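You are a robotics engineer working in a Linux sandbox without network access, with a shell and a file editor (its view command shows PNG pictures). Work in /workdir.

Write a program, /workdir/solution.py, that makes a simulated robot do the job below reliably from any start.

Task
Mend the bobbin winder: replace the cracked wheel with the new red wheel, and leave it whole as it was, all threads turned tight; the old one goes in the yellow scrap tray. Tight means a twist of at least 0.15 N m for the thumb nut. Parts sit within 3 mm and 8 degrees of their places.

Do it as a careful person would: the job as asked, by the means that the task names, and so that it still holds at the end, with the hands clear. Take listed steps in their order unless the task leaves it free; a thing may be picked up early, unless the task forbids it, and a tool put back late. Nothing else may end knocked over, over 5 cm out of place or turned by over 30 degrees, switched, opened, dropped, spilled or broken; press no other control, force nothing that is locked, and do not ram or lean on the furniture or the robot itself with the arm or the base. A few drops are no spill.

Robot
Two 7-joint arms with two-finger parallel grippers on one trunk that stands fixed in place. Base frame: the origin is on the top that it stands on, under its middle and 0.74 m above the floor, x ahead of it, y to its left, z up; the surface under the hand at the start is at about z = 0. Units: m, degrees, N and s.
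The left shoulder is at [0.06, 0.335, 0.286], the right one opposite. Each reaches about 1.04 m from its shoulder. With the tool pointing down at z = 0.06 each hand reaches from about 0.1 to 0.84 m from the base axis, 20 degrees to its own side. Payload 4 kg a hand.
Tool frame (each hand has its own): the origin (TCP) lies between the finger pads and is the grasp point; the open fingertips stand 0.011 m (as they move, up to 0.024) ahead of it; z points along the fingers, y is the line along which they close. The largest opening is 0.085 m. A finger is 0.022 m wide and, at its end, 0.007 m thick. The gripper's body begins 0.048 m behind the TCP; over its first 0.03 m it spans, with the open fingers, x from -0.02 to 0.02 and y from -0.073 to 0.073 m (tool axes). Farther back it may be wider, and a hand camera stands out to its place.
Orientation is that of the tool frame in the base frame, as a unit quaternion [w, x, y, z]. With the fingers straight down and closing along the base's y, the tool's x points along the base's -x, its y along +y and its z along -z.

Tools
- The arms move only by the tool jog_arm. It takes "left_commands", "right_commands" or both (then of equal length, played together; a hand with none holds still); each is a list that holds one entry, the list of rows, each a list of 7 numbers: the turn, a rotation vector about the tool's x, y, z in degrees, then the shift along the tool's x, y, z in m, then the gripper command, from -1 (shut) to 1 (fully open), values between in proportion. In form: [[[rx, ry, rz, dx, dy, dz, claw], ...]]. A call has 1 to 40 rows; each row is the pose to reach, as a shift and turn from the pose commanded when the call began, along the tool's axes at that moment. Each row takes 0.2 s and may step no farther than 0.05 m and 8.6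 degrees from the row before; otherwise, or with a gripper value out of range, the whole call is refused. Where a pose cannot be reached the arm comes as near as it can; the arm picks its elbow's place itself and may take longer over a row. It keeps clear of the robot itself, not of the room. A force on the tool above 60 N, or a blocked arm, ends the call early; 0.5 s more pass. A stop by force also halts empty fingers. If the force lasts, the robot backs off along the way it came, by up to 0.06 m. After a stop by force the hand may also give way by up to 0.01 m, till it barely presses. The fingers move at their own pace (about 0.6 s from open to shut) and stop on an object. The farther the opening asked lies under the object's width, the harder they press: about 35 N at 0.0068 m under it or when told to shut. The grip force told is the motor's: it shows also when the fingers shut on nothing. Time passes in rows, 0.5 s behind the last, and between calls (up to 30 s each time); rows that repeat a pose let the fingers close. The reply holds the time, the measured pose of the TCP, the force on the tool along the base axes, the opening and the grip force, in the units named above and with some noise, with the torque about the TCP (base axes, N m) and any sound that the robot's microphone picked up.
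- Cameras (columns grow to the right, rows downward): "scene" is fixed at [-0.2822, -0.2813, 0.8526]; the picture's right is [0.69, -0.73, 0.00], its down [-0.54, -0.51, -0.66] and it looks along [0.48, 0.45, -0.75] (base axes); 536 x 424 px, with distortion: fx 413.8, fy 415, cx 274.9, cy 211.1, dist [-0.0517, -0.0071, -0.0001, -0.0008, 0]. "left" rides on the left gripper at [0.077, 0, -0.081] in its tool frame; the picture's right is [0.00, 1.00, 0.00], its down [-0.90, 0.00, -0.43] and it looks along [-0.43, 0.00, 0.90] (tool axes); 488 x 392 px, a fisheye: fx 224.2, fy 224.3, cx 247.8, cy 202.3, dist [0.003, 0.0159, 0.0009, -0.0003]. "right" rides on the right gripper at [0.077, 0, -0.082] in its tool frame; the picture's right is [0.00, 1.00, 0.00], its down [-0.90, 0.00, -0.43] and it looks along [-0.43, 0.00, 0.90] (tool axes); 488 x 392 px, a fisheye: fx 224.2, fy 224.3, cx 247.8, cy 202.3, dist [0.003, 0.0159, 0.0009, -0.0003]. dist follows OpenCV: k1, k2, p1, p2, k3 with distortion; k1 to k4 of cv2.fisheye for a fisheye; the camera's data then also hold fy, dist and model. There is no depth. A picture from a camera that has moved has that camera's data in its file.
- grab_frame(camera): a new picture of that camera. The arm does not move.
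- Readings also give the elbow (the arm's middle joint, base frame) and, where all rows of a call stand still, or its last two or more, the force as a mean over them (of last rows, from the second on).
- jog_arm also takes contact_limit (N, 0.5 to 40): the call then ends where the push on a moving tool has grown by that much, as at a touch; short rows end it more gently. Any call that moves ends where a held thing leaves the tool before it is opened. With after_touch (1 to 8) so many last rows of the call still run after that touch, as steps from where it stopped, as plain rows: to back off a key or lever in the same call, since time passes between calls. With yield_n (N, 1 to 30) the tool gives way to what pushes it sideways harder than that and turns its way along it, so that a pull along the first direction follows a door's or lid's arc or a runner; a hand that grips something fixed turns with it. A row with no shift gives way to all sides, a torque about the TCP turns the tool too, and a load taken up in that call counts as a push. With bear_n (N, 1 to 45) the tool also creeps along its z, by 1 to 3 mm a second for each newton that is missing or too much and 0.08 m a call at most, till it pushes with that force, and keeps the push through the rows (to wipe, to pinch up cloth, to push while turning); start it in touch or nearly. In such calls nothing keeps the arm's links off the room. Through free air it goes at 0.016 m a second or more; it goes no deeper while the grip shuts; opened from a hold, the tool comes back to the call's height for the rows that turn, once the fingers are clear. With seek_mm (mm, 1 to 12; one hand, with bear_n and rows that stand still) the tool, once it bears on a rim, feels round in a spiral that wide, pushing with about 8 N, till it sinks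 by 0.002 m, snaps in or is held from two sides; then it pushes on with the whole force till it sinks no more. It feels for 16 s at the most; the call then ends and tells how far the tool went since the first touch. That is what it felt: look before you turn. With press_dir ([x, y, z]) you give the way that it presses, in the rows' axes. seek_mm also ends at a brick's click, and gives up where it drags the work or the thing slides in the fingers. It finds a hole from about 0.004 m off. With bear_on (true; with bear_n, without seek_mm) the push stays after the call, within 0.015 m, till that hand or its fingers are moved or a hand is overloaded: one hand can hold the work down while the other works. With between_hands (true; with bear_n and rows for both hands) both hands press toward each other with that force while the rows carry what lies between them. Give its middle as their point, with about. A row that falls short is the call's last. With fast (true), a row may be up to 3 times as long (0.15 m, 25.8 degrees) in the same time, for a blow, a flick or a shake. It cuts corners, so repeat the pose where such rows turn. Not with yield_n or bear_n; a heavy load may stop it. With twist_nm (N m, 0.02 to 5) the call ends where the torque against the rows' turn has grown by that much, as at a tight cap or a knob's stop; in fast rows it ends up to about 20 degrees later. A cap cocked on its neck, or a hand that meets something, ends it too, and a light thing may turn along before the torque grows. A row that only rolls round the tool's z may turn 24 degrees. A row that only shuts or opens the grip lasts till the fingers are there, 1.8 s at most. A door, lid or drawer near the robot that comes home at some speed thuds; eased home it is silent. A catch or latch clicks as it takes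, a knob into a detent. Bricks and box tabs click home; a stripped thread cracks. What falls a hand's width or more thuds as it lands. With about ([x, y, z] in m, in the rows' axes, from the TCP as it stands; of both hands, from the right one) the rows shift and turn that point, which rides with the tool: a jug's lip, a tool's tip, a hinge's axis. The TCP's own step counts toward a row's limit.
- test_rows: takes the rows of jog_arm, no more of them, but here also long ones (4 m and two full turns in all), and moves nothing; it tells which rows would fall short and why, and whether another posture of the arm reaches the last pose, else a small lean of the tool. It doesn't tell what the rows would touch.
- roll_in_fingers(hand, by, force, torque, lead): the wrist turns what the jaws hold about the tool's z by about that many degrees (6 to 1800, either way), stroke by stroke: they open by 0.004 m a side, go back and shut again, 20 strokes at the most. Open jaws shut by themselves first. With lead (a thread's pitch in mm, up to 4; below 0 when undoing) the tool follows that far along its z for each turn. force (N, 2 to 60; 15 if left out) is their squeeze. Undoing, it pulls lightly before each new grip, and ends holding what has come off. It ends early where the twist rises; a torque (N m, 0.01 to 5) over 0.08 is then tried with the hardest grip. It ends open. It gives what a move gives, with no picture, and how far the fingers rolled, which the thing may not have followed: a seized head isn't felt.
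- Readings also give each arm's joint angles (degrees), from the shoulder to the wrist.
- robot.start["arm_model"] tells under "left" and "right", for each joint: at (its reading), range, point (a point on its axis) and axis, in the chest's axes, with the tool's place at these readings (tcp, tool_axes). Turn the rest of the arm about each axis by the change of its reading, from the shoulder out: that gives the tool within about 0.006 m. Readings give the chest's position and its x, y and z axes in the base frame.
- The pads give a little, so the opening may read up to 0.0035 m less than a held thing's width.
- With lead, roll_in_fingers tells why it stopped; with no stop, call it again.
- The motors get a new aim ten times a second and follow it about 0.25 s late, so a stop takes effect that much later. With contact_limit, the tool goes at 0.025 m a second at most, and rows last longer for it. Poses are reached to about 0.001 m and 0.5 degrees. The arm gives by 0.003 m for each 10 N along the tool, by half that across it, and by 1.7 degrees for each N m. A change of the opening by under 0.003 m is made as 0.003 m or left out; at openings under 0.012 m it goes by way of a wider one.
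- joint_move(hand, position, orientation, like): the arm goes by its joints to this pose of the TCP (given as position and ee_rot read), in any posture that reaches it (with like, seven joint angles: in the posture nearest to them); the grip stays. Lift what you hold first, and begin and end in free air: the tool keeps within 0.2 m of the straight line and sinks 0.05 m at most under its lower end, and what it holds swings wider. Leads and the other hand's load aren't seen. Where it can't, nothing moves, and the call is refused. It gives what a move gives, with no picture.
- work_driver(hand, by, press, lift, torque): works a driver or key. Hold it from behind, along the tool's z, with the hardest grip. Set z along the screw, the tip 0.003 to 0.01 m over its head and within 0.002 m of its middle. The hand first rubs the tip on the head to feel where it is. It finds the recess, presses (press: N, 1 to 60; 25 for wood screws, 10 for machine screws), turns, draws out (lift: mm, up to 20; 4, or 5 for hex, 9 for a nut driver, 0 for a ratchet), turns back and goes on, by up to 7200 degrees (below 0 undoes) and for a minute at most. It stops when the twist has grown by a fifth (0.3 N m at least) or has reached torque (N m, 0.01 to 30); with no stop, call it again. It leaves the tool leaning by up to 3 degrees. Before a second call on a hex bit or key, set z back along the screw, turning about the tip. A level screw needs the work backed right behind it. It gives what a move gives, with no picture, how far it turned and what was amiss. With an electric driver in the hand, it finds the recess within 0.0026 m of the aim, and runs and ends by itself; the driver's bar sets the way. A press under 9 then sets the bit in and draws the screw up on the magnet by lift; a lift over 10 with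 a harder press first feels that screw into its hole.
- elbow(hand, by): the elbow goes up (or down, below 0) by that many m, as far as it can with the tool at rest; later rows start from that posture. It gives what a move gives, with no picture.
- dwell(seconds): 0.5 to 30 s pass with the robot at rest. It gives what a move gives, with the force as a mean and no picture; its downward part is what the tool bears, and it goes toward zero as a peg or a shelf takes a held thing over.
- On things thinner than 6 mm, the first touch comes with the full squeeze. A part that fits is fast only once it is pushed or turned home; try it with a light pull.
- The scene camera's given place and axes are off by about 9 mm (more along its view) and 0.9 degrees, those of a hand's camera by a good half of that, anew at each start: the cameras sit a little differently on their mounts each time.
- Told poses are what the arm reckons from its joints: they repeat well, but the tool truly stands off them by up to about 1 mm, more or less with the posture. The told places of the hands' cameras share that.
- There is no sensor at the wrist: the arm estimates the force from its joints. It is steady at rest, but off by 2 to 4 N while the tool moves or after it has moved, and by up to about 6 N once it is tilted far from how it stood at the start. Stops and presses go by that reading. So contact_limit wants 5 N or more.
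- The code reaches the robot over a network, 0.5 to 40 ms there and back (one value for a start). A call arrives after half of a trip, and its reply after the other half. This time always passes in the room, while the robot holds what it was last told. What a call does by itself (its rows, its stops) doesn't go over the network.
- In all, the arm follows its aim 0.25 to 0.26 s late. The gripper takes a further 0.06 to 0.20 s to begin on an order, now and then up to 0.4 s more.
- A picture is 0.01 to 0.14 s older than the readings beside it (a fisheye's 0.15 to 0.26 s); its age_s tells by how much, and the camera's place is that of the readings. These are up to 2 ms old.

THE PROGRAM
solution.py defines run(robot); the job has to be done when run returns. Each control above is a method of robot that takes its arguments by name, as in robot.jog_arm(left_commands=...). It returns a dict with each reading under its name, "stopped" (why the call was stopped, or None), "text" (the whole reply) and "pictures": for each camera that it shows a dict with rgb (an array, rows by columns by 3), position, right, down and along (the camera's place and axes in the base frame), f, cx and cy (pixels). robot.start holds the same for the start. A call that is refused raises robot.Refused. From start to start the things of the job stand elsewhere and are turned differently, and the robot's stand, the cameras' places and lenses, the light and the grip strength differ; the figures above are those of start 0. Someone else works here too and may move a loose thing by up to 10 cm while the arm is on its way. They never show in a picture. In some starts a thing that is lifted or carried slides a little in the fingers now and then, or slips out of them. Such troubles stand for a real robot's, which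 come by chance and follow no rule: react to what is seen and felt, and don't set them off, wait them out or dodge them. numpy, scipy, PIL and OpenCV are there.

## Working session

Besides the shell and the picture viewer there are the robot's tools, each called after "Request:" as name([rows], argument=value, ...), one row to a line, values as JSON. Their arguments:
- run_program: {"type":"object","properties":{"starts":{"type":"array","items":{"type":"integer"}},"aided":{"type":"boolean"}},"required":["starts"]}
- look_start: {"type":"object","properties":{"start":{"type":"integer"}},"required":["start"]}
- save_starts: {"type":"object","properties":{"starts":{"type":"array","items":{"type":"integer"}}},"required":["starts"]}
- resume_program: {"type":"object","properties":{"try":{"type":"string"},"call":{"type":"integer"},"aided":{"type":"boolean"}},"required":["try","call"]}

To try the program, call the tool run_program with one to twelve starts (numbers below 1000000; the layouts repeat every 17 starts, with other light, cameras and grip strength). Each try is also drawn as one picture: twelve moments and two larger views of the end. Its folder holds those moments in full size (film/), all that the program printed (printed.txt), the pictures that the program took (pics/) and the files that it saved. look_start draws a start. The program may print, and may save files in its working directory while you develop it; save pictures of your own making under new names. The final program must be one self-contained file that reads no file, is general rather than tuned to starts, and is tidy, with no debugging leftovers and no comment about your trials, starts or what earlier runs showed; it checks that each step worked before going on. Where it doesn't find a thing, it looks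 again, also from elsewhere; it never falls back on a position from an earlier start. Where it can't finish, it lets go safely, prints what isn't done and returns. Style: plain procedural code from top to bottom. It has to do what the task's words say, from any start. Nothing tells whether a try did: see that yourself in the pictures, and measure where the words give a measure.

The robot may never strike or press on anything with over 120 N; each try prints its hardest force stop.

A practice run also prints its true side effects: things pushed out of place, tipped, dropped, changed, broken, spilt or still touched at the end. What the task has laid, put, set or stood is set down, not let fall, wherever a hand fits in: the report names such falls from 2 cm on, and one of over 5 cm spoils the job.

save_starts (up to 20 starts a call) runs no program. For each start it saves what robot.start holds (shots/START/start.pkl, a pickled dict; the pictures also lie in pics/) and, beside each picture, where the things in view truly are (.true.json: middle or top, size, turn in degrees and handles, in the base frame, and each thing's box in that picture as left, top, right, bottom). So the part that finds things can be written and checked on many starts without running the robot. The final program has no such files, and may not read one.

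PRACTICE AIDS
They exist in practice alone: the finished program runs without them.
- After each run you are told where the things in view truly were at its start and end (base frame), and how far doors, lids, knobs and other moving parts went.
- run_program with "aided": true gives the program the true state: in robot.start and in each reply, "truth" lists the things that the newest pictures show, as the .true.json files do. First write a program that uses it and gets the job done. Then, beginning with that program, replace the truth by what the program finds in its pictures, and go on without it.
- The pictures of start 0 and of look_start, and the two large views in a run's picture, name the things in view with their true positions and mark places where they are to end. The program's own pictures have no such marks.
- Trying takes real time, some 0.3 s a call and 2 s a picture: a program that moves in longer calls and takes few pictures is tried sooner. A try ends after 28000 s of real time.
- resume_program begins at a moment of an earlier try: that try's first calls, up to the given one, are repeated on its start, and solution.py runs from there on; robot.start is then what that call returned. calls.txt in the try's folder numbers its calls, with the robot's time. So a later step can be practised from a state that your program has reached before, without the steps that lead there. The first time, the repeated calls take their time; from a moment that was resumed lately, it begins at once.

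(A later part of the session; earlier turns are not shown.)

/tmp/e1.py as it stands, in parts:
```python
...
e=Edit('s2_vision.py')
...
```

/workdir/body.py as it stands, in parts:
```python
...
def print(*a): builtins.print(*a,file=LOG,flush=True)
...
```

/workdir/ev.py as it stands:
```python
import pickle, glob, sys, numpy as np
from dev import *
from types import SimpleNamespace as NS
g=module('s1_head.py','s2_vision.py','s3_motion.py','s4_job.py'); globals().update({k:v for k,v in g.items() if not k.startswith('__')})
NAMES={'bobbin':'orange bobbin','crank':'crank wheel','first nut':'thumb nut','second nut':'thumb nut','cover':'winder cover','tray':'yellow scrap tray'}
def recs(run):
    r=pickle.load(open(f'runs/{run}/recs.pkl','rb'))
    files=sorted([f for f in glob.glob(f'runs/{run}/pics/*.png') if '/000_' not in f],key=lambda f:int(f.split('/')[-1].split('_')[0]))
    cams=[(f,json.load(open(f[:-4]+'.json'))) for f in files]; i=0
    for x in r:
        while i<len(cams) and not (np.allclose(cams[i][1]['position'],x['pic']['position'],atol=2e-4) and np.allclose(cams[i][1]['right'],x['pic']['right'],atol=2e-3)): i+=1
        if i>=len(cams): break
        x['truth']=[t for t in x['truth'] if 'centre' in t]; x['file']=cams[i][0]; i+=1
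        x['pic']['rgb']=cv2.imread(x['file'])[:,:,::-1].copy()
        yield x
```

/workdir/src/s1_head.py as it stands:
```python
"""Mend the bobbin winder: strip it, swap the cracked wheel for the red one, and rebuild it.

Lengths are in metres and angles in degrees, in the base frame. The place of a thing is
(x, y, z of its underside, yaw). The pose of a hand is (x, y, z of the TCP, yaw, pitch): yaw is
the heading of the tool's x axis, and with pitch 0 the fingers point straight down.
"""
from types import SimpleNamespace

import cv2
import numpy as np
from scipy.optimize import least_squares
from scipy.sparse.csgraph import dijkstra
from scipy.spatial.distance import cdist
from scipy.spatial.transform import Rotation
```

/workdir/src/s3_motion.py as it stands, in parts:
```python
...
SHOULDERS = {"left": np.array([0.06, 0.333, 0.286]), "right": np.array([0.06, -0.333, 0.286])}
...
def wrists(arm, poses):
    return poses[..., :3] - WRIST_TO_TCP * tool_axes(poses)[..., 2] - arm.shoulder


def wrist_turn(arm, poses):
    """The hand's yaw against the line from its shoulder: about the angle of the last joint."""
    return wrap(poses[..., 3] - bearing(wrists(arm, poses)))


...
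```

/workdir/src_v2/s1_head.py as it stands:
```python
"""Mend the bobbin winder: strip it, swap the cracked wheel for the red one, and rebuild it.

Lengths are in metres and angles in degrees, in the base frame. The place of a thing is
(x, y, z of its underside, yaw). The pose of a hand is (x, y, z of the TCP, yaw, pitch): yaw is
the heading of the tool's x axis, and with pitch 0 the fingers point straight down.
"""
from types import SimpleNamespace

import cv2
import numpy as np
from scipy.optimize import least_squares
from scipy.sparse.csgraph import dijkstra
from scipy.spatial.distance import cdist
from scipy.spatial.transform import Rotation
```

View /workdir/v/a.png

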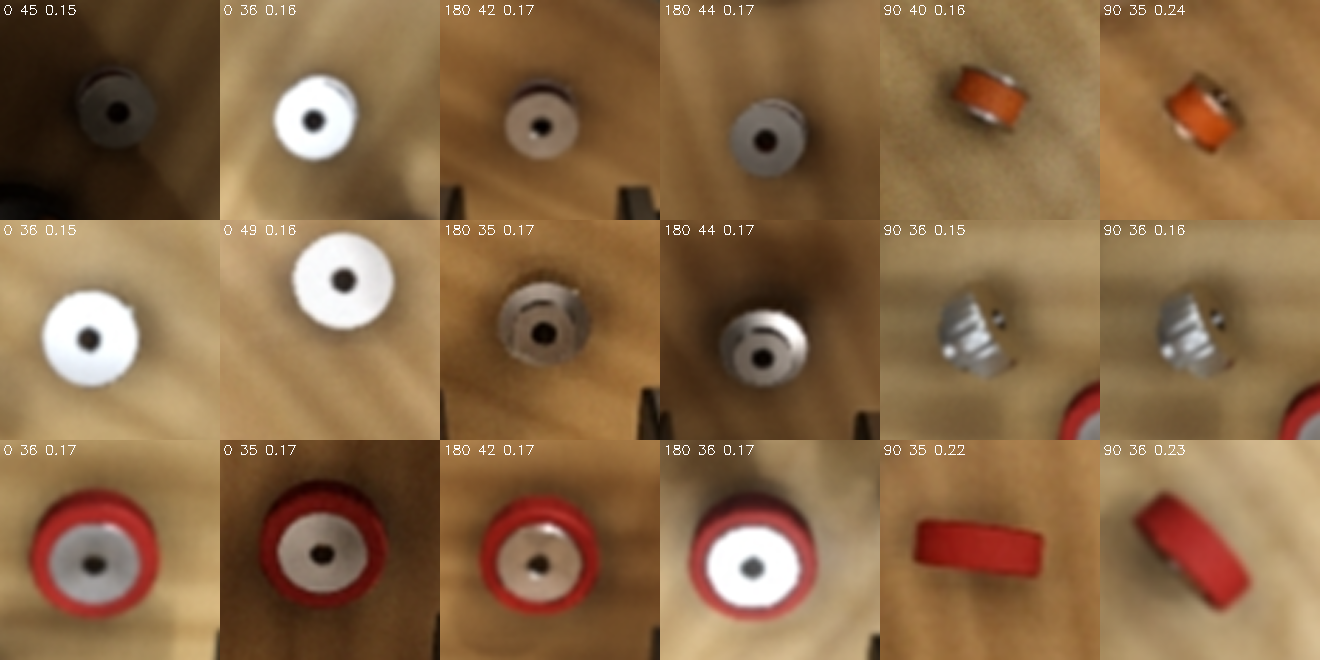

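```bash
cd /workdir; cat > lg.sh <<'E'
#!/bin/bash
# lg.sh run [from to] : summary, or all lines in a time span
if [ -z "$2" ]; then grep -av '^ *[0-9.]* *#\|  pic \|find_route' runs/$1/log.txt; else awk -v a=$2 -v b=$3 '$1>=a && $1<=b' runs/$1/log.txt; fi | sed -E 's/np\.float64\(([^)]*)\)/\1/g; s/(left|right) joints allow a turn about the tool.s z of: /J/; s/; the commanded pose[^J]*//; s/stopped in row/row/; s/the force on the tool changed by as much as was asked/touch/; s/\((left|right) hand\)//' | cut -c1-${W:-230}
E
W=330 ./lg.sh 014_start34 297 318; echo; W=330 ./lg.sh 014_start39 232 262 | grep -av 'search_\|  pic'
```

```text
 297.4   #151 r jog 5  [0.0347, 0.1589, 0.077, 120.4, 0.1] w 0.049 0.1 F [-0.5, -1.4, -0.4] el [0.08, -0.06, 0.61]  J[140.0, -200.0]
 297.4   pic 152 right
 297.4 RESULT red wheel tilt setbacks 0 took 40 TRUE [0.036, 0.158] z[0.0, 0.012] yaw 138.0 tilt 0 d=[-0.9, 0.9]
 297.4 ===== _drop ('bobbin', 'tilt', Generator(PCG64) at 0x7FEA6C4B02E0) real 440
 299.2   #154 r jog 4  [0.0797, 0.1141, 0.0906, 105.1, 0.1] w 0.0357 0.0 F [0.1, 0.2, -0.4] el [0.1, -0.1, 0.63]  J[190.0, -210.0]
 299.2 approach right [0.08, 0.1143, 0.0267, 105.1, 0.0] 
 299.2   pic 155 right
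 299.2 search_table ('bobbin', [0.0801, 0.1141, 0.0, 0.0], 0.37, 'TRUE [0.08, 0.115] z[0.0, 0.012] yaw -75.0 tilt 0 d=[0.1, -0.9]') 
 300.4   #156 r jog 3  [0.0801, 0.1142, 0.0516, 105.2, -0.3] w 0.0357 0.0 F [-0.2, -1.2, -0.3] el [0.1, -0.07, 0.62]  J[160.0, -210.0]
 302.3   #157 r jog 7 {'contact_limit': 8} [0.0803, 0.1141, 0.0262, 105.2, -0.3] w 0.0357 0.0 F [0.5, -0.7, 0.4] el [0.1, -0.05, 0.6]  J[140.0, -210.0]
 303.4   #158 r jog 1  [0.0803, 0.1141, 0.0263, 105.2, -0.3] w 0.019 41.3 F [0.6, -0.7, 0.5] el [0.1, -0.05, 0.6]  J[140.0, -210.0]
 303.4 hold bobbin [ 0.2 -0.  26.3] pitch 0.0 -> 0 
 304.8   #159 r jog 4  [0.0802, 0.1137, 0.0616, 105.1, -0.2] w 0.019 42.0 F [-0.5, -0.3, -0.2] el [0.1, -0.08, 0.62]  J[160.0, -210.0]
 304.8 find_route [[0.22, 0.048, 0.153, 100.5, 22.0], [0.257, -0.003, 0.113, 105.1, 26.9], [0.281, -0.013, 0.064, 105.2, 59.4]] 
 310.2   #161 r jog 21  [0.2638, 0.0067, 0.0933, 106.1, 38.8] w 0.019 41.6 F [-0.9, -1.0, -0.9] el [0.36, -0.38, 0.57] STOP row 19 : the arm was blocked (upper arm on something outside)J[330.0, -180.0] | the right upper arm leant on something, up to 64 N | hardest press of base, trunk or arm so far: 57 N | stops so far: 1
 310.2 !! Setback the right hand did not get where it was sent in move
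 311.3   #162 r jog 3  [0.2634, 0.0063, 0.1199, 106.1, 38.9] w 0.019 41.5 F [-0.5, -0.9, -2.1] el [0.34, -0.39, 0.6]  J[320.0, -180.0] | hardest press of base, trunk or arm so far: 57 N | stops so far: 1
 313.4   #164 r jog 5  [0.2642, 0.0195, 0.1155, 106.1, 39.7] w 0.019 41.7 F [-0.5, -1.9, -0.2] el [0.35, -0.38, 0.59] STOP row 2 : the arm was blocked (upper arm on something outside)J[320.0, -180.0] | the right upper arm leant on something, up to 58 N | hardest press of base, trunk or arm so far: 57 N | stops so far: 2
 313.4 !! Setback the right hand did not get where it was sent in move
 314.8   #166 r jog 5  [0.2635, 0.0152, 0.1083, 108.1, 41.4] w 0.019 41.7 F [-0.6, -1.4, -0.9] el [0.37, -0.39, 0.57] STOP row 2 : the arm was blocked (upper arm on something outside)J[330.0, -180.0] | the right upper arm leant on something, up to 43 N | hardest press of base, trunk or arm so far: 57 N | stops so far: 3
 314.8 !! Setback the right hand did not get where it was sent in move
 315.7   #167 r jog 2  [0.2589, 0.0175, 0.1198, 108.9, 41.4] w 0.019 42.0 F [-0.9, 0.0, -2.5] el [0.36, -0.39, 0.58]  J[320.0, -180.0] | the right upper arm leant on something, up to 41 N | hardest press of base, trunk or arm so far: 57 N | stops so far: 3
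 316.9   #169 r jog 5  [0.2576, 0.0179, 0.1203, 109.9, 41.4] w 0.019 41.7 F [-0.8, -1.6, -2.3] el [0.36, -0.39, 0.58] STOP row 2 : the arm was blocked (upper arm on something outside)J[330.0, -180.0] | the right upper arm leant on something, up to 55 N | hardest press of base, trunk or arm so far: 57 N | stops so far: 4
 316.9 !! Setback the right hand did not get where it was sent in move

 232.1   #112 l jog 3  [0.0293, -0.2413, 0.0526, 135.0, -15.9] w 0.0506 0.0 F [0.6, -0.9, -1.4] el [0.25, -0.04, 0.37]  J[80.0, -30.0]
 234.0   #113 l jog 7 {'contact_limit': 8} [0.0294, -0.2415, 0.0274, 135.0, -15.9] w 0.0506 0.0 F [-0.9, -0.1, -2.1] el [0.25, -0.04, 0.36]  J[80.0, -30.0]
 235.6   #114 l jog 1  [0.0293, -0.2415, 0.0274, 135.0, -15.9] w 0.0339 40.4 F [-0.8, -0.6, -1.8] el [0.25, -0.04, 0.36]  J[80.0, -40.0]
 235.6 hold red wheel [ 3.3  0.  27.6] pitch -16.0 -> -16 
 236.9   #115 l jog 4  [0.0297, -0.2416, 0.0626, 135.0, -15.9] w 0.0339 40.9 F [-2.3, -1.0, -3.3] el [0.25, -0.03, 0.38]  J[80.0, -40.0]
 236.9 find_route [[0.151, -0.102, 0.103, -155.6, -16.0], [0.184, -0.047, 0.062, -119.7, -16.0]] 
 241.0   #117 l jog 16  [0.1834, -0.0464, 0.0619, 240.3, -16.1] w 0.0339 41.0 F [-0.7, -1.4, -1.3] el [0.37, 0.08, 0.43]  J[200.0, -240.0]
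 241.0 approach left [0.1836, -0.0465, 0.0274, 240.3, -16.0] 
 244.7   #118 l jog 18 {'contact_limit': 6} [0.1842, -0.0466, 0.0272, 240.3, -16.1] w 0.0339 40.2 F [-1.4, -0.9, -1.5] el [0.37, 0.08, 0.41] STOP row 16 : touchJ[200.0, -240.0]
 245.8   #119 l jog 1  [0.1841, -0.0466, 0.0271, 240.3, -16.1] w 0.0486 0.0 F [-1.4, -1.3, -2.1] el [0.37, 0.08, 0.41]  J[200.0, -240.0]
 247.4   #120 l jog 5  [0.1837, -0.0467, 0.0777, 240.2, -15.9] w 0.0486 0.1 F [0.4, -1.3, -2.4] el [0.37, 0.09, 0.44]  J[200.0, -240.0]
 249.8   #122 l jog 5  [0.1733, -0.0528, 0.0897, 226.3, -2.0] w 0.0486 0.0 F [-0.5, -0.9, -1.8] el [0.4, 0.14, 0.44] STOP row 5 : the arm was blocked (upper arm on something outside)J[190.0, -280.0] | the left upper arm leant on something, up to 22 N | stops so far: 1
 249.8 !! Setback the left hand did not get where it was sent in move
 251.1   #123 l jog 4  [0.1738, -0.0525, 0.1202, 226.3, -1.9] w 0.0486 0.1 F [-1.5, -1.0, -1.5] el [0.4, 0.15, 0.46]  J[190.0, -280.0] | stops so far: 1
 253.0   #125 l jog 2  [0.1711, -0.0567, 0.1037, 224.9, -1.3] w 0.0486 0.1 F [-1.1, -0.3, -2.0] el [0.4, 0.14, 0.45] STOP row 2 : the arm was blocked (upper arm on something outside)J[180.0, -280.0] | the left upper arm leant on something, up to 23 N | stops so far: 2
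 253.0 !! Setback the left hand did not get where it was sent in move
 253.9   #126 l jog 2  [0.1709, -0.0568, 0.1201, 224.9, -1.2] w 0.0486 0.0 F [-0.3, -1.7, -3.0] el [0.4, 0.15, 0.46]  J[180.0, -280.0] | stops so far: 2
 255.1   #128 l jog 3  [0.1784, -0.049, 0.1004, 223.9, -0.9] w 0.0486 0.1 F [-0.6, 0.0, -2.3] el [0.41, 0.15, 0.45] STOP row 3 : the arm was blocked (upper arm on something outside)J[180.0, -280.0] | the left upper arm leant on something, up to 58 N | hardest press of base, trunk or arm so far: 55 N | stops so far: 3
 255.1 !! Setback the left hand did not get where it was sent in move
 256.1   #129 l jog 2  [0.1776, -0.0495, 0.119, 223.7, -0.9] w 0.0486 0.1 F [-1.1, 0.2, -2.7] el [0.41, 0.16, 0.46]  J[180.0, -280.0] | the left upper arm leant on something, up to 13 N | hardest press of base, trunk or arm so far: 55 N | stops so far: 3
 257.4   #131 l jog 4  [0.1749, -0.0494, 0.0996, 234.1, -0.3] w 0.0486 0.0 F [-2.1, -1.4, -0.5] el [0.4, 0.16, 0.45] STOP row 4 : the arm was blocked (upper arm on something outside)J[190.0, -270.0] | the left upper arm leant on something, up to 66 N | hardest press of base, trunk or arm so far: 65 N | stops so far: 4
 257.4 !! Setback the left hand did not get where it was sent in move
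 258.5   #132 l jog 3  [0.1731, -0.0493, 0.1197, 233.9, -0.4] w 0.0486 0.2 F [-0.3, 0.6, -2.7] el [0.4, 0.16, 0.47]  J[190.0, -270.0] | the left upper arm leant on something, up to 15 N | hardest press of base, trunk or arm so far: 65 N | stops so far: 4
 260.0   #134 l jog 6  [0.1711, -0.0468, 0.1007, 253.2, -0.3] w 0.0486 0.0 F [-1.0, -2.0, -0.8] el [0.4, 0.16, 0.47] STOP row 5 : the arm was blocked (upper arm on something outside)J[210.0, -250.0] | the left upper arm leant on something, up to 62 N | hardest press of base, trunk or arm so far: 65 N | stops so far: 5
 260.0 !! Setback the left hand did not get where it was sent in move
 260.9   #135 l jog 2  [0.1709, -0.0475, 0.1197, 253.2, -0.3] w 0.0486 0.0 F [-1.8, 0.3, -1.4] el [0.39, 0.17, 0.48]  J[210.0, -250.0] | the left upper arm leant on something, up to 6 N | hardest press of base, trunk or arm so far: 65 N | stops so far: 5
```

```bash
cd /workdir; cat > t14.py <<'E'
from ev import *
import re,os
pat=re.compile(r'^\s*([\d.]+)\s+#(\d+) ([lr]) (\w+) (\d+) .*?\[([-\d., e]+)\] w .*? el \[([-\d., ]+)\]')
def series(run):
    for l in open(f'runs/{run}/log.txt',errors='ignore'):
        m=pat.match(l)
        if not m: continue
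        pose=np.array(eval(m[6])); el=np.array(eval(m[7])); arm=NS(shoulder=SHOULDERS['left' if m[3]=='l' else 'right'])
        w=wrists(arm,pose); d=w[:2]/np.linalg.norm(w[:2]); e=el-arm.shoulder
        yield float(m[1]),m[3],m[4],int(m[5]),pose,el,d[0]*e[1]-d[1]*e[0],np.linalg.norm(w),wrist_turn(arm,pose)
if __name__=='__main__':
  if len(sys.argv)>2:
    for t,h,k,n,pose,el,side,span,wt in series(sys.argv[1]):
        if float(sys.argv[2])<=t<=float(sys.argv[3]): print(t,h,k,n,pose.round(2).tolist(),'el',el.tolist(),'side %.2f span %.2f wt %.0f'%(side,span,wt))
  else:
    for run in sorted(glob.glob(sys.argv[1])):
        run=run[5:]; s=list(series(run)); out=[]
        for h in 'lr':
            c=[x for x in s if x[1]==h]; a=np.array([x[6] for x in c]); i=abs(a).argmax()
            out.append('%s med %.2f p5 %.2f p95 %.2f max %.2f at %.0f (pitch %.0f span %.2f)'%(h,np.median(a),*np.percentile(a,[5,95]),a[i],c[i][0],c[i][4][4],c[i][7]))
        print(run,' | '.join(out))
E
python3 t14.py 'runs/01[23]*'; python3 t14.py 014_start39 203 250
```

```text
012_start0 l med -0.02 p5 -0.02 p95 -0.02 max -0.02 at 5 (pitch -0 span 0.56) | r med -0.05 p5 -0.11 p95 0.12 max -0.19 at 573 (pitch 0 span 0.44)
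012_start11 l med 0.00 p5 -0.09 p95 0.14 max 0.19 at 350 (pitch -0 span 0.49) | r med 0.08 p5 0.04 p95 0.08 max 0.08 at 415 (pitch -16 span 0.27)
012_start16 l med -0.04 p5 -0.11 p95 0.09 max -0.13 at 443 (pitch -0 span 0.54) | r med -0.01 p5 -0.01 p95 -0.01 max -0.01 at 5 (pitch 0 span 0.56)
012_start8 l med -0.05 p5 -0.10 p95 0.09 max -0.14 at 78 (pitch 0 span 0.54) | r med 0.00 p5 -0.01 p95 0.01 max 0.02 at 5 (pitch -0 span 0.56)
013_start18 l med -0.03 p5 -0.11 p95 0.09 max -0.14 at 82 (pitch -0 span 0.54) | r med -0.01 p5 -0.02 p95 0.01 max -0.02 at 400 (pitch -0 span 0.41)
013_start19 l med -0.04 p5 -0.10 p95 0.10 max -0.14 at 434 (pitch 0 span 0.55) | r med 0.02 p5 0.02 p95 0.02 max 0.02 at 5 (pitch 0 span 0.56)
013_start20 l med -0.02 p5 -0.02 p95 -0.02 max -0.02 at 5 (pitch 0 span 0.55) | r med -0.05 p5 -0.11 p95 0.11 max 0.14 at 80 (pitch -0 span 0.60)
013_start21 l med -0.05 p5 -0.11 p95 0.09 max -0.14 at 495 (pitch -0 span 0.55) | r med 0.01 p5 0.01 p95 0.01 max 0.01 at 5 (pitch -0 span 0.56)
013_start23 l med -0.07 p5 -0.12 p95 0.09 max -0.15 at 470 (pitch -0 span 0.55) | r med -0.03 p5 -0.05 p95 -0.00 max -0.05 at 386 (pitch 0 span 0.41)
013_start24 l med -0.05 p5 -0.11 p95 0.09 max -0.14 at 84 (pitch -0 span 0.54) | r med -0.02 p5 -0.08 p95 -0.01 max -0.08 at 373 (pitch 0 span 0.41)
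013_start26 l med -0.04 p5 -0.12 p95 0.09 max -0.15 at 948 (pitch 0 span 0.46) | r med -0.04 p5 -0.08 p95 -0.01 max -0.09 at 385 (pitch 0 span 0.41)
013_start27 l med -0.04 p5 -0.04 p95 -0.04 max -0.04 at 5 (pitch -0 span 0.56) | r med -0.03 p5 -0.07 p95 0.06 max -0.10 at 435 (pitch -0 span 0.51)
013_start29 l med -0.03 p5 -0.10 p95 0.09 max -0.14 at 454 (pitch -0 span 0.55) | r med 0.00 p5 -0.01 p95 0.02 max 0.02 at 5 (pitch -0 span 0.56)
013_start30 l med -0.05 p5 -0.11 p95 0.09 max -0.14 at 453 (pitch 0 span 0.55) | r med -0.03 p5 -0.06 p95 -0.00 max -0.06 at 376 (pitch -0 span 0.40)
013_start31 l med -0.02 p5 -0.02 p95 -0.02 max -0.02 at 5 (pitch 0 span 0.55) | r med -0.05 p5 -0.11 p95 0.11 max -0.15 at 470 (pitch 0 span 0.60)
013_start32 l med -0.03 p5 -0.10 p95 0.09 max -0.14 at 81 (pitch -0 span 0.54) | r med 0.04 p5 0.04 p95 0.04 max 0.04 at 5 (pitch 0 span 0.56)
204.2 l jog 4 [0.06, -0.17, 0.06, -45.1, 0.0] el [0.03, 0.05, 0.6] side -0.03 span 0.51 wt 45
211.3 l jog 15 [0.0, -0.23, 0.07, -29.7, 58.9] el [0.01, -0.06, 0.43] side 0.18 span 0.52 wt 94
212.9 l jog 3 [0.0, -0.23, 0.07, -29.7, 58.9] el [0.01, -0.06, 0.43] side 0.18 span 0.52 wt 94
216.8 l jog 14 [0.02, -0.12, 0.16, -59.7, 0.1] el [0.29, 0.04, 0.49] side 0.25 span 0.49 wt 35
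218.7 l jog 6 [-0.1, -0.2, 0.16, -59.8, -0.2] el [0.17, -0.04, 0.47] side 0.21 span 0.58 wt 47
220.9 l jog 7 [0.02, -0.16, 0.16, -60.0, 0.1] el [0.28, 0.03, 0.48] side 0.24 span 0.52 wt 35
230.9 l jog 24 [0.03, -0.24, 0.09, 135.0, -15.9] el [0.25, -0.03, 0.4] side 0.25 span 0.53 wt -125
232.1 l jog 3 [0.03, -0.24, 0.05, 135.0, -15.9] el [0.25, -0.04, 0.37] side 0.25 span 0.53 wt -125
234.0 l jog 7 [0.03, -0.24, 0.03, 135.0, -15.9] el [0.25, -0.04, 0.36] side 0.25 span 0.52 wt -125
235.6 l jog 1 [0.03, -0.24, 0.03, 135.0, -15.9] el [0.25, -0.04, 0.36] side 0.25 span 0.52 wt -125
236.9 l jog 4 [0.03, -0.24, 0.06, 135.0, -15.9] el [0.25, -0.03, 0.38] side 0.25 span 0.53 wt -125
241.0 l jog 16 [0.18, -0.05, 0.06, 240.3, -16.1] el [0.37, 0.08, 0.43] side 0.26 span 0.47 wt -40
244.7 l jog 18 [0.18, -0.05, 0.03, 240.3, -16.1] el [0.37, 0.08, 0.41] side 0.26 span 0.46 wt -40
245.8 l jog 1 [0.18, -0.05, 0.03, 240.3, -16.1] el [0.37, 0.08, 0.41] side 0.26 span 0.46 wt -40
247.4 l jog 5 [0.18, -0.05, 0.08, 240.2, -15.9] el [0.37, 0.09, 0.44] side 0.26 span 0.47 wt -40
249.8 l jog 5 [0.17, -0.05, 0.09, 226.3, -2.0] el [0.4, 0.14, 0.44] side 0.28 span 0.42 wt -59
```

```bash
cd /workdir && ls && wc -l src/*.py src_v2/*.py && cat build.sh && cat src/s1_head.py
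```

```text
body.py
build.sh
cam.py
col.py
dev.py
ev.py
fa.sh
fake.py
lay.py
lg.sh
lib0.py
mont.py
pics
rep.py
runs
shots
show.sh
solution.py
src
src_v1
src_v2
start0
t1.py
t10.py
t11.py
t12.py
t13.py
t14.py
t2.py
t3.py
t4.py
t5.py
t6.py
t7.py
t8.py
t9.py
t9b.py
t9c.py
v
    90 src/dbg.py
    55 src/harness.py
    15 src/s1_head.py
   242 src/s2_vision.py
   406 src/s3_motion.py
   751 src/s4_job.py
    89 src_v2/dbg.py
    15 src_v2/s1_head.py
   220 src_v2/s2_vision.py
   405 src_v2/s3_motion.py
   720 src_v2/s4_job.py
  3008 total
#!/bin/bash
cd /workdir/src; cat s1_head.py s2_vision.py s3_motion.py s4_job.py > ../solution.py
[ "$1" = final ] || cat dbg.py >> ../solution.py
[ "$1" = harness ] && cat harness.py >> ../solution.py
cd ..; python3 -c "compile(open('solution.py').read(),'s','exec')" && wc -l solution.py
"""Mend the bobbin winder: strip it, swap the cracked wheel for the red one, and rebuild it.

Lengths are in metres and angles in degrees, in the base frame. The place of a thing is
(x, y, z of its underside, yaw). The pose of a hand is (x, y, z of the TCP, yaw, pitch): yaw is
the heading of the tool's x axis, and with pitch 0 the fingers point straight down.
"""
from types import SimpleNamespace

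import cv2
import numpy as np
from scipy.optimize import least_squares
from scipy.sparse.csgraph import dijkstra
from scipy.spatial.distance import cdist
from scipy.spatial.transform import Rotation
```

```bash
cd /workdir && cat src/s2_vision.py
```

```text
# ---------------------------------------------------------------- plane geometry

def wrap(angle):
    return (angle + 180) % 360 - 180


def heading(angle):
    return np.stack([np.cos(np.radians(angle)), np.sin(np.radians(angle))], -1)


def bearing(vector):
    return np.degrees(np.arctan2(vector[..., 1], vector[..., 0]))


def apart(a, b):
    return float(np.hypot(a[0] - b[0], a[1] - b[1]))


def placed(places, points):
    """Points given in a thing's own frame, in the base frame, for one place or a list of them."""
    x, y, z, yaw = np.moveaxis(np.asarray(places)[..., None, :4], -1, 0)
    c, s = np.cos(np.radians(yaw)), np.sin(np.radians(yaw))
    u, v, w = np.asarray(points, x.dtype).T
    return np.stack([x + c * u - s * v, y + s * u + c * v, z + w], -1)


def grid(*ticks):
    return np.stack(np.meshgrid(*ticks, indexing="ij"), -1).reshape(-1, len(ticks))


def batches(rows, size=2000):
    return np.array_split(rows, len(rows) // size + 1)


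# ---------------------------------------------------------------- what the things look like

WOOD, RED, TEAL, YELLOW, PALE, GREY, DARK = range(7)


def circle(radius, z, count=16, at=(0, 0)):
    """Rows of point, outward normal and the widest probe that still fits the outline."""
    normals = heading(np.arange(count) * 360 / count)
    return np.array([[*(at + radius * n), z, *n, 0, 0.7 * radius] for n in normals])


def oblong(half_x, half_y, z, count_x, count_y):
    span = 0.5 * min(half_x, half_y)
    along = lambda half, count: (np.arange(count) + 0.5) * 2 * half / count - half
    return np.array(
        [[x, s * half_y, z, 0, s, 0, span] for x in along(half_x, count_x) for s in (-1, 1)]
        + [[s * half_x, y, z, s, 0, 0, span] for y in along(half_y, count_y) for s in (-1, 1)])


def template(edges, colours, feet=()):
    """Edges and feet are (outline, weight), at the top and at the bottom of a wall; they show where
    the wall or the face beside it is turned to the camera. Colours are (outline, colour, weight)."""
    outlines = [(rows, weight, 1) for rows, weight in edges] + [(rows, weight, -1) for rows, weight in feet]
    rows = np.vstack([rows for rows, _, _ in outlines])
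    return SimpleNamespace(
        points=rows[:, :3], walls=rows[:, 3:6], across=rows[:, 3:6], spans=rows[:, 6],
        faces=np.vstack([np.tile([0, 0, up], (len(r), 1)) for r, _, up in outlines]),
        weights=np.concatenate([np.full(len(r), weight / len(r)) for r, weight, _ in outlines]),
        colours=colours, radius=np.hypot(rows[:, 0], rows[:, 1]).max())


def disc(radius, height, bore, chamfer=0.0, colours=(), rings=()):
    edges = [(circle(radius - chamfer, height, 24), 2), (circle(bore, height, 12), 1), *rings]
    return template(edges, colours, feet=[(circle(radius, 0, 24), 1)])


def with_colours(shape, colours):
    return SimpleNamespace(**{**vars(shape), "colours": [*shape.colours, *colours]})


def tipped(radius, height, colour, tilt, handle=None):
    """A disc, maybe with a handle, tipped about the y axis through its middle and resting on z = 0."""
    edges, colours = [(circle(radius, height / 2, 20), 1)], [(circle(0.6 * radius, 0, 8), colour, 0.3)]
    if handle:
        edges.append((circle(0.0047, 0.026, 8, (handle, 0)), 0.3))
        colours.append((circle(0.002, 0.018, 4, (handle, 0)), YELLOW, 0.15))
    shape = template(edges, colours, feet=[(circle(radius, -height / 2, 20), 1)])
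    turn = Rotation.from_euler("y", tilt, degrees=True).apply
    middle = np.array([0, 0, -turn(shape.points)[:, 2].min()])
    return SimpleNamespace(**{
        **vars(shape), "tilt": tilt, "middle": middle, "points": turn(shape.points) + middle,
        "walls": turn(shape.walls), "faces": turn(shape.faces), "across": turn(shape.walls + shape.faces) / 2 ** 0.5,
        "colours": [(turn(rows[:, :3]) + middle, hue, weight) for rows, hue, weight in colours]})


def leaning(rows, foot):
    """Rows drawn on a flat sheet, stood up at 60 degrees on its edge y = -foot."""
    tilt = Rotation.from_euler("x", 60, degrees=True)
    points = tilt.apply(rows[:, :3] + [0, foot, 0])
    return np.column_stack([points, tilt.apply(rows[:, 3:6]), rows[:, 6]])


HANDLE_AT = (0, -0.0145)
COVER_HOLES = [(-0.09, 0.0038), (-0.029, 0.006), (0.016, 0.0125), (0.043, 0.0045), (0.09, 0.0038)]

BOBBIN = disc(0.0102, 0.011, 0.003)
NUT = disc(0.0132, 0.0145, 0.0024, 0.001)
OLD_WHEEL = disc(0.017, 0.012, 0.003, 0, [(circle(0.014, 0.012), DARK, 0.2)], [(circle(0.011, 0.012), 2)])
NEW_WHEEL = disc(0.017, 0.012, 0.003, 0, [(circle(0.014, 0.012), RED, 0.6)], [(circle(0.011, 0.012), 2)])
CRANK = template(
    [(circle(0.022, 0.0095, 32), 3), (circle(0.0047, 0.031, 12, HANDLE_AT), 0.7)],
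    [(circle(0.015, 0.01), DARK, 0.3), (circle(0.003, 0.031, 6, HANDLE_AT), YELLOW, 0.15)],
    feet=[(circle(0.022, 0, 32), 3)])
TIPPED = {
    "bobbin": [tipped(0.0102, 0.011, YELLOW, tilt) for tilt in (45, 90)],
    "nut": [tipped(0.013, 0.014, GREY, tilt) for tilt in (45, 90)],
    "old wheel": [tipped(0.017, 0.012, DARK, tilt) for tilt in (45, 90)],
    "new wheel": [tipped(0.017, 0.012, RED, tilt) for tilt in (45, 90)],
    "crank": [tipped(0.022, 0.01, DARK, tilt, handle) for tilt, handle in ((45, None), (95, 0.0145), (144, -0.0145))]}
COVER = template(
    [(oblong(0.104, 0.022, 0.009, 24, 4), 3)]
    + [(circle(radius, 0.009, 12, (u, 0)), 0.7) for u, radius in COVER_HOLES],
    [(oblong(0.099, 0.017, 0.009, 12, 0), PALE, 0.3)])
WINDER = template(
    [(oblong(0.110, 0.035, 0.012, 8, 0), 1), (oblong(0.104, 0.022, 0.043, 8, 0), 1),
     (circle(0.022, 0.053, 12, (-0.029, 0)), 1.5), (circle(0.0125, 0.043, 8, (0.016, 0)), 0.5)],
    [(oblong(0.105, 0.029, 0.012, 8, 0), TEAL, 0.5), (oblong(0.105, 0.029, 0.012, 8, 0), WOOD, -0.4),
     (oblong(0.1, 0.015, 0.043, 8, 0), PALE, 0.4), (oblong(0.15, 0.065, 0, 6, 2), WOOD, 0.5),
     (circle(0.011, 0.056, 6, (-0.029, 0)), DARK, 0.2)])
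TRAY = template(
    [(oblong(0.055, 0.045, 0.025, 6, 5), 1)],
    [(oblong(0.048, 0.038, 0.02, 4, 3), YELLOW, 0.7), (oblong(0.068, 0.058, 0.02, 4, 3), YELLOW, -0.7)])
LEAFLET = template(
    [(leaning(oblong(0.21, 0.148, 0, 10, 7), 0.148), 1)],
    [(leaning(oblong(0.195, 0.133, 0, 8, 6), 0.148), PALE, 0.7),
     (leaning(oblong(0.23, 0.168, 0, 8, 6), 0.148), PALE, -0.7)])


# ---------------------------------------------------------------- finding things in pictures

def ramp(value, low, high):
    return np.clip((value - low) / (high - low), 0, 1)


def project(view, points):
    """Fisheye pixel columns and rows of base-frame points."""
    rays = (points - view.position).astype(np.float32) @ view.axes.astype(np.float32)
    x, y, z = np.moveaxis(rays, -1, 0)
    side = np.sqrt(x * x + y * y) + np.float32(1e-9)
    angle = np.arctan2(side, z)
    scale = angle * np.polyval(view.lens, angle * angle) / side
    return view.cx + view.fx * scale * x, view.cy + view.fy * scale * y


def sample(view, image, points, outside=0.0):
    columns, rows = project(view, points)
    return cv2.remap(image, columns, rows, cv2.INTER_LINEAR, borderValue=(outside,) * 4)


def remounted(position, axes, mount):
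    """A camera's place and axes, corrected by a shift and a turn in its own frame."""
    return position + axes @ mount[:3], axes @ Rotation.from_rotvec(mount[3:]).as_matrix()


def make_view(picture, mount):
    """A hand camera's picture with its pose and maps of the colours, told apart from the wood's."""
    told = (np.array(picture["position"]),
            np.column_stack([picture["right"], picture["down"], picture["along"]]))
    view = SimpleNamespace(
        told=told, lens=np.float32([*picture["dist"][::-1], 1]), fx=float(picture["f"]),
        fy=float(picture["fy"]), cx=float(picture["cx"]), cy=float(picture["cy"]))
    view.position, view.axes = remounted(*told, mount)
    rgb = cv2.GaussianBlur(np.float32(picture["rgb"]), (0, 0), 0.7)
    view.shades = np.log(rgb + 25)
    red, green, blue = np.moveaxis(np.log(rgb + 12), -1, 0)
    tints = np.dstack([red - green, green - blue, green])
    ticks = np.linspace(-0.2, 0.2, 25)
    below = sample(view, tints, (grid(ticks, ticks, [0]) + [*view.position[:2], 0])[None])[0]
    woody = np.all((below > [0.08, 0.28, 4.1]) & (below < [0.6, 1.1, 5.6]), axis=1)
    wood = np.median(below[woody], axis=0) if woody.sum() > 20 else [0.25, 0.45, 4.8]
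    redder, yellower, lighter = np.moveaxis(tints - np.float32(wood), -1, 0)
    view.colours = {
        WOOD: ramp(abs(redder), 0.18, 0.1) * ramp(abs(yellower - 0.04), 0.26, 0.17)
        * ramp(lighter, -1.3, -1.0),
        RED: ramp(redder, 0.15, 0.35),
        TEAL: ramp(redder, -0.22, -0.35),
        YELLOW: ramp(yellower, 0.12, 0.3),
        PALE: ramp(yellower, -0.1, -0.2) * ramp(lighter, -0.6, -0.3),
        GREY: ramp(yellower, -0.1, -0.22) * ramp(lighter, -1.1, -0.8),
        DARK: ramp(lighter, -0.4, -0.9)}
    return view


def rate(view, shape, places, slack):
    """How well the picture shows the thing at each of the places, give or take the slack."""
    pixel = np.linalg.norm(view.position - places[:, :3].mean(axis=0)) / view.fx
    probes = shape.across * np.minimum(max(0.6 * slack, pixel), shape.spans)[:, None]
    inner, outer = placed(places, shape.points - probes), placed(places, shape.points + probes)
    step = sample(view, view.shades, inner, np.nan) - sample(view, view.shades, outer, np.nan)
    contrast = np.nan_to_num(np.sqrt(np.einsum("ijk,ijk->ij", step, step)))
    (c, s), (x, y, z) = heading(places[:, 3]).T, (view.position - places[:, :3]).T
    camera = np.column_stack([c * x + s * y, c * y - s * x, z])
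    facing = lambda normals: camera @ normals.T > np.sum(shape.points * normals, axis=1)
    weights = shape.weights * (facing(shape.walls) | facing(shape.faces))
    score = (weights * contrast / (contrast + 0.3)).sum(axis=1) / weights.sum(axis=1)
    for rows, colour, weight in shape.colours:
        score += weight * sample(view, view.colours[colour], placed(places, rows[:, :3])).mean(axis=1)
    return score


def rate_all(views, shape, places, slack):
    """The mean over the two pictures that show the thing best."""
    scores = [[rate(view, shape, batch, slack) for view in views] for batch in batches(np.float32(places))]
    return np.sort(np.hstack(scores), axis=0)[-2:].mean(axis=0)


def locate(views, shape, guess, reach, step, allowed=None):
    """The best place within reach (x, y, z, yaw) of the guess, and its score.

    The best few places of a grid, `step` apart, each climb uphill in ever finer steps.
    """
    guess, reach = np.array(guess, float), np.array(reach, float)
    steps = np.array([step, step, step, np.degrees(step / shape.radius)]) * (reach > 0)
    counts = [int(np.ceil(r / s)) if s else 0 for r, s in zip(reach, steps)]
    places = guess + grid(*[np.linspace(-r, r, 2 * n + 1) for r, n in zip(reach, counts)])
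    if allowed:
        places = np.vstack([batch[allowed(batch)] for batch in batches(places)])
    if not len(places):
        return guess, 0.0
    places = places[np.argsort(-rate_all(views, shape, places, step))[:3000]]
    best = []
    while len(places) and len(best) < 24:
        best.append(places[0])
        places = places[np.any(abs(places - places[0]) > 1.5 * steps, axis=1)]
    best, moves = np.array(best), grid(*[(0, -1, 1) if s else (0,) for s in steps])
    for shrink in np.repeat(0.5 ** np.arange(1, 6), 2):
        trials = best[:, None] + moves * steps * shrink
        scores = rate_all(views, shape, trials.reshape(-1, 4), step * shrink).reshape(len(best), -1)
        scores -= np.any(abs(trials - guess) > reach + steps, axis=-1)
        keep = np.argsort(-scores.max(axis=1))[:max(3, len(best) * 3 // 4)]
        best = trials[keep, scores[keep].argmax(axis=1)]
    return best[0], float(scores.max())


def best_of(sightings):
    return max(sightings, key=lambda sighting: sighting[1])
```

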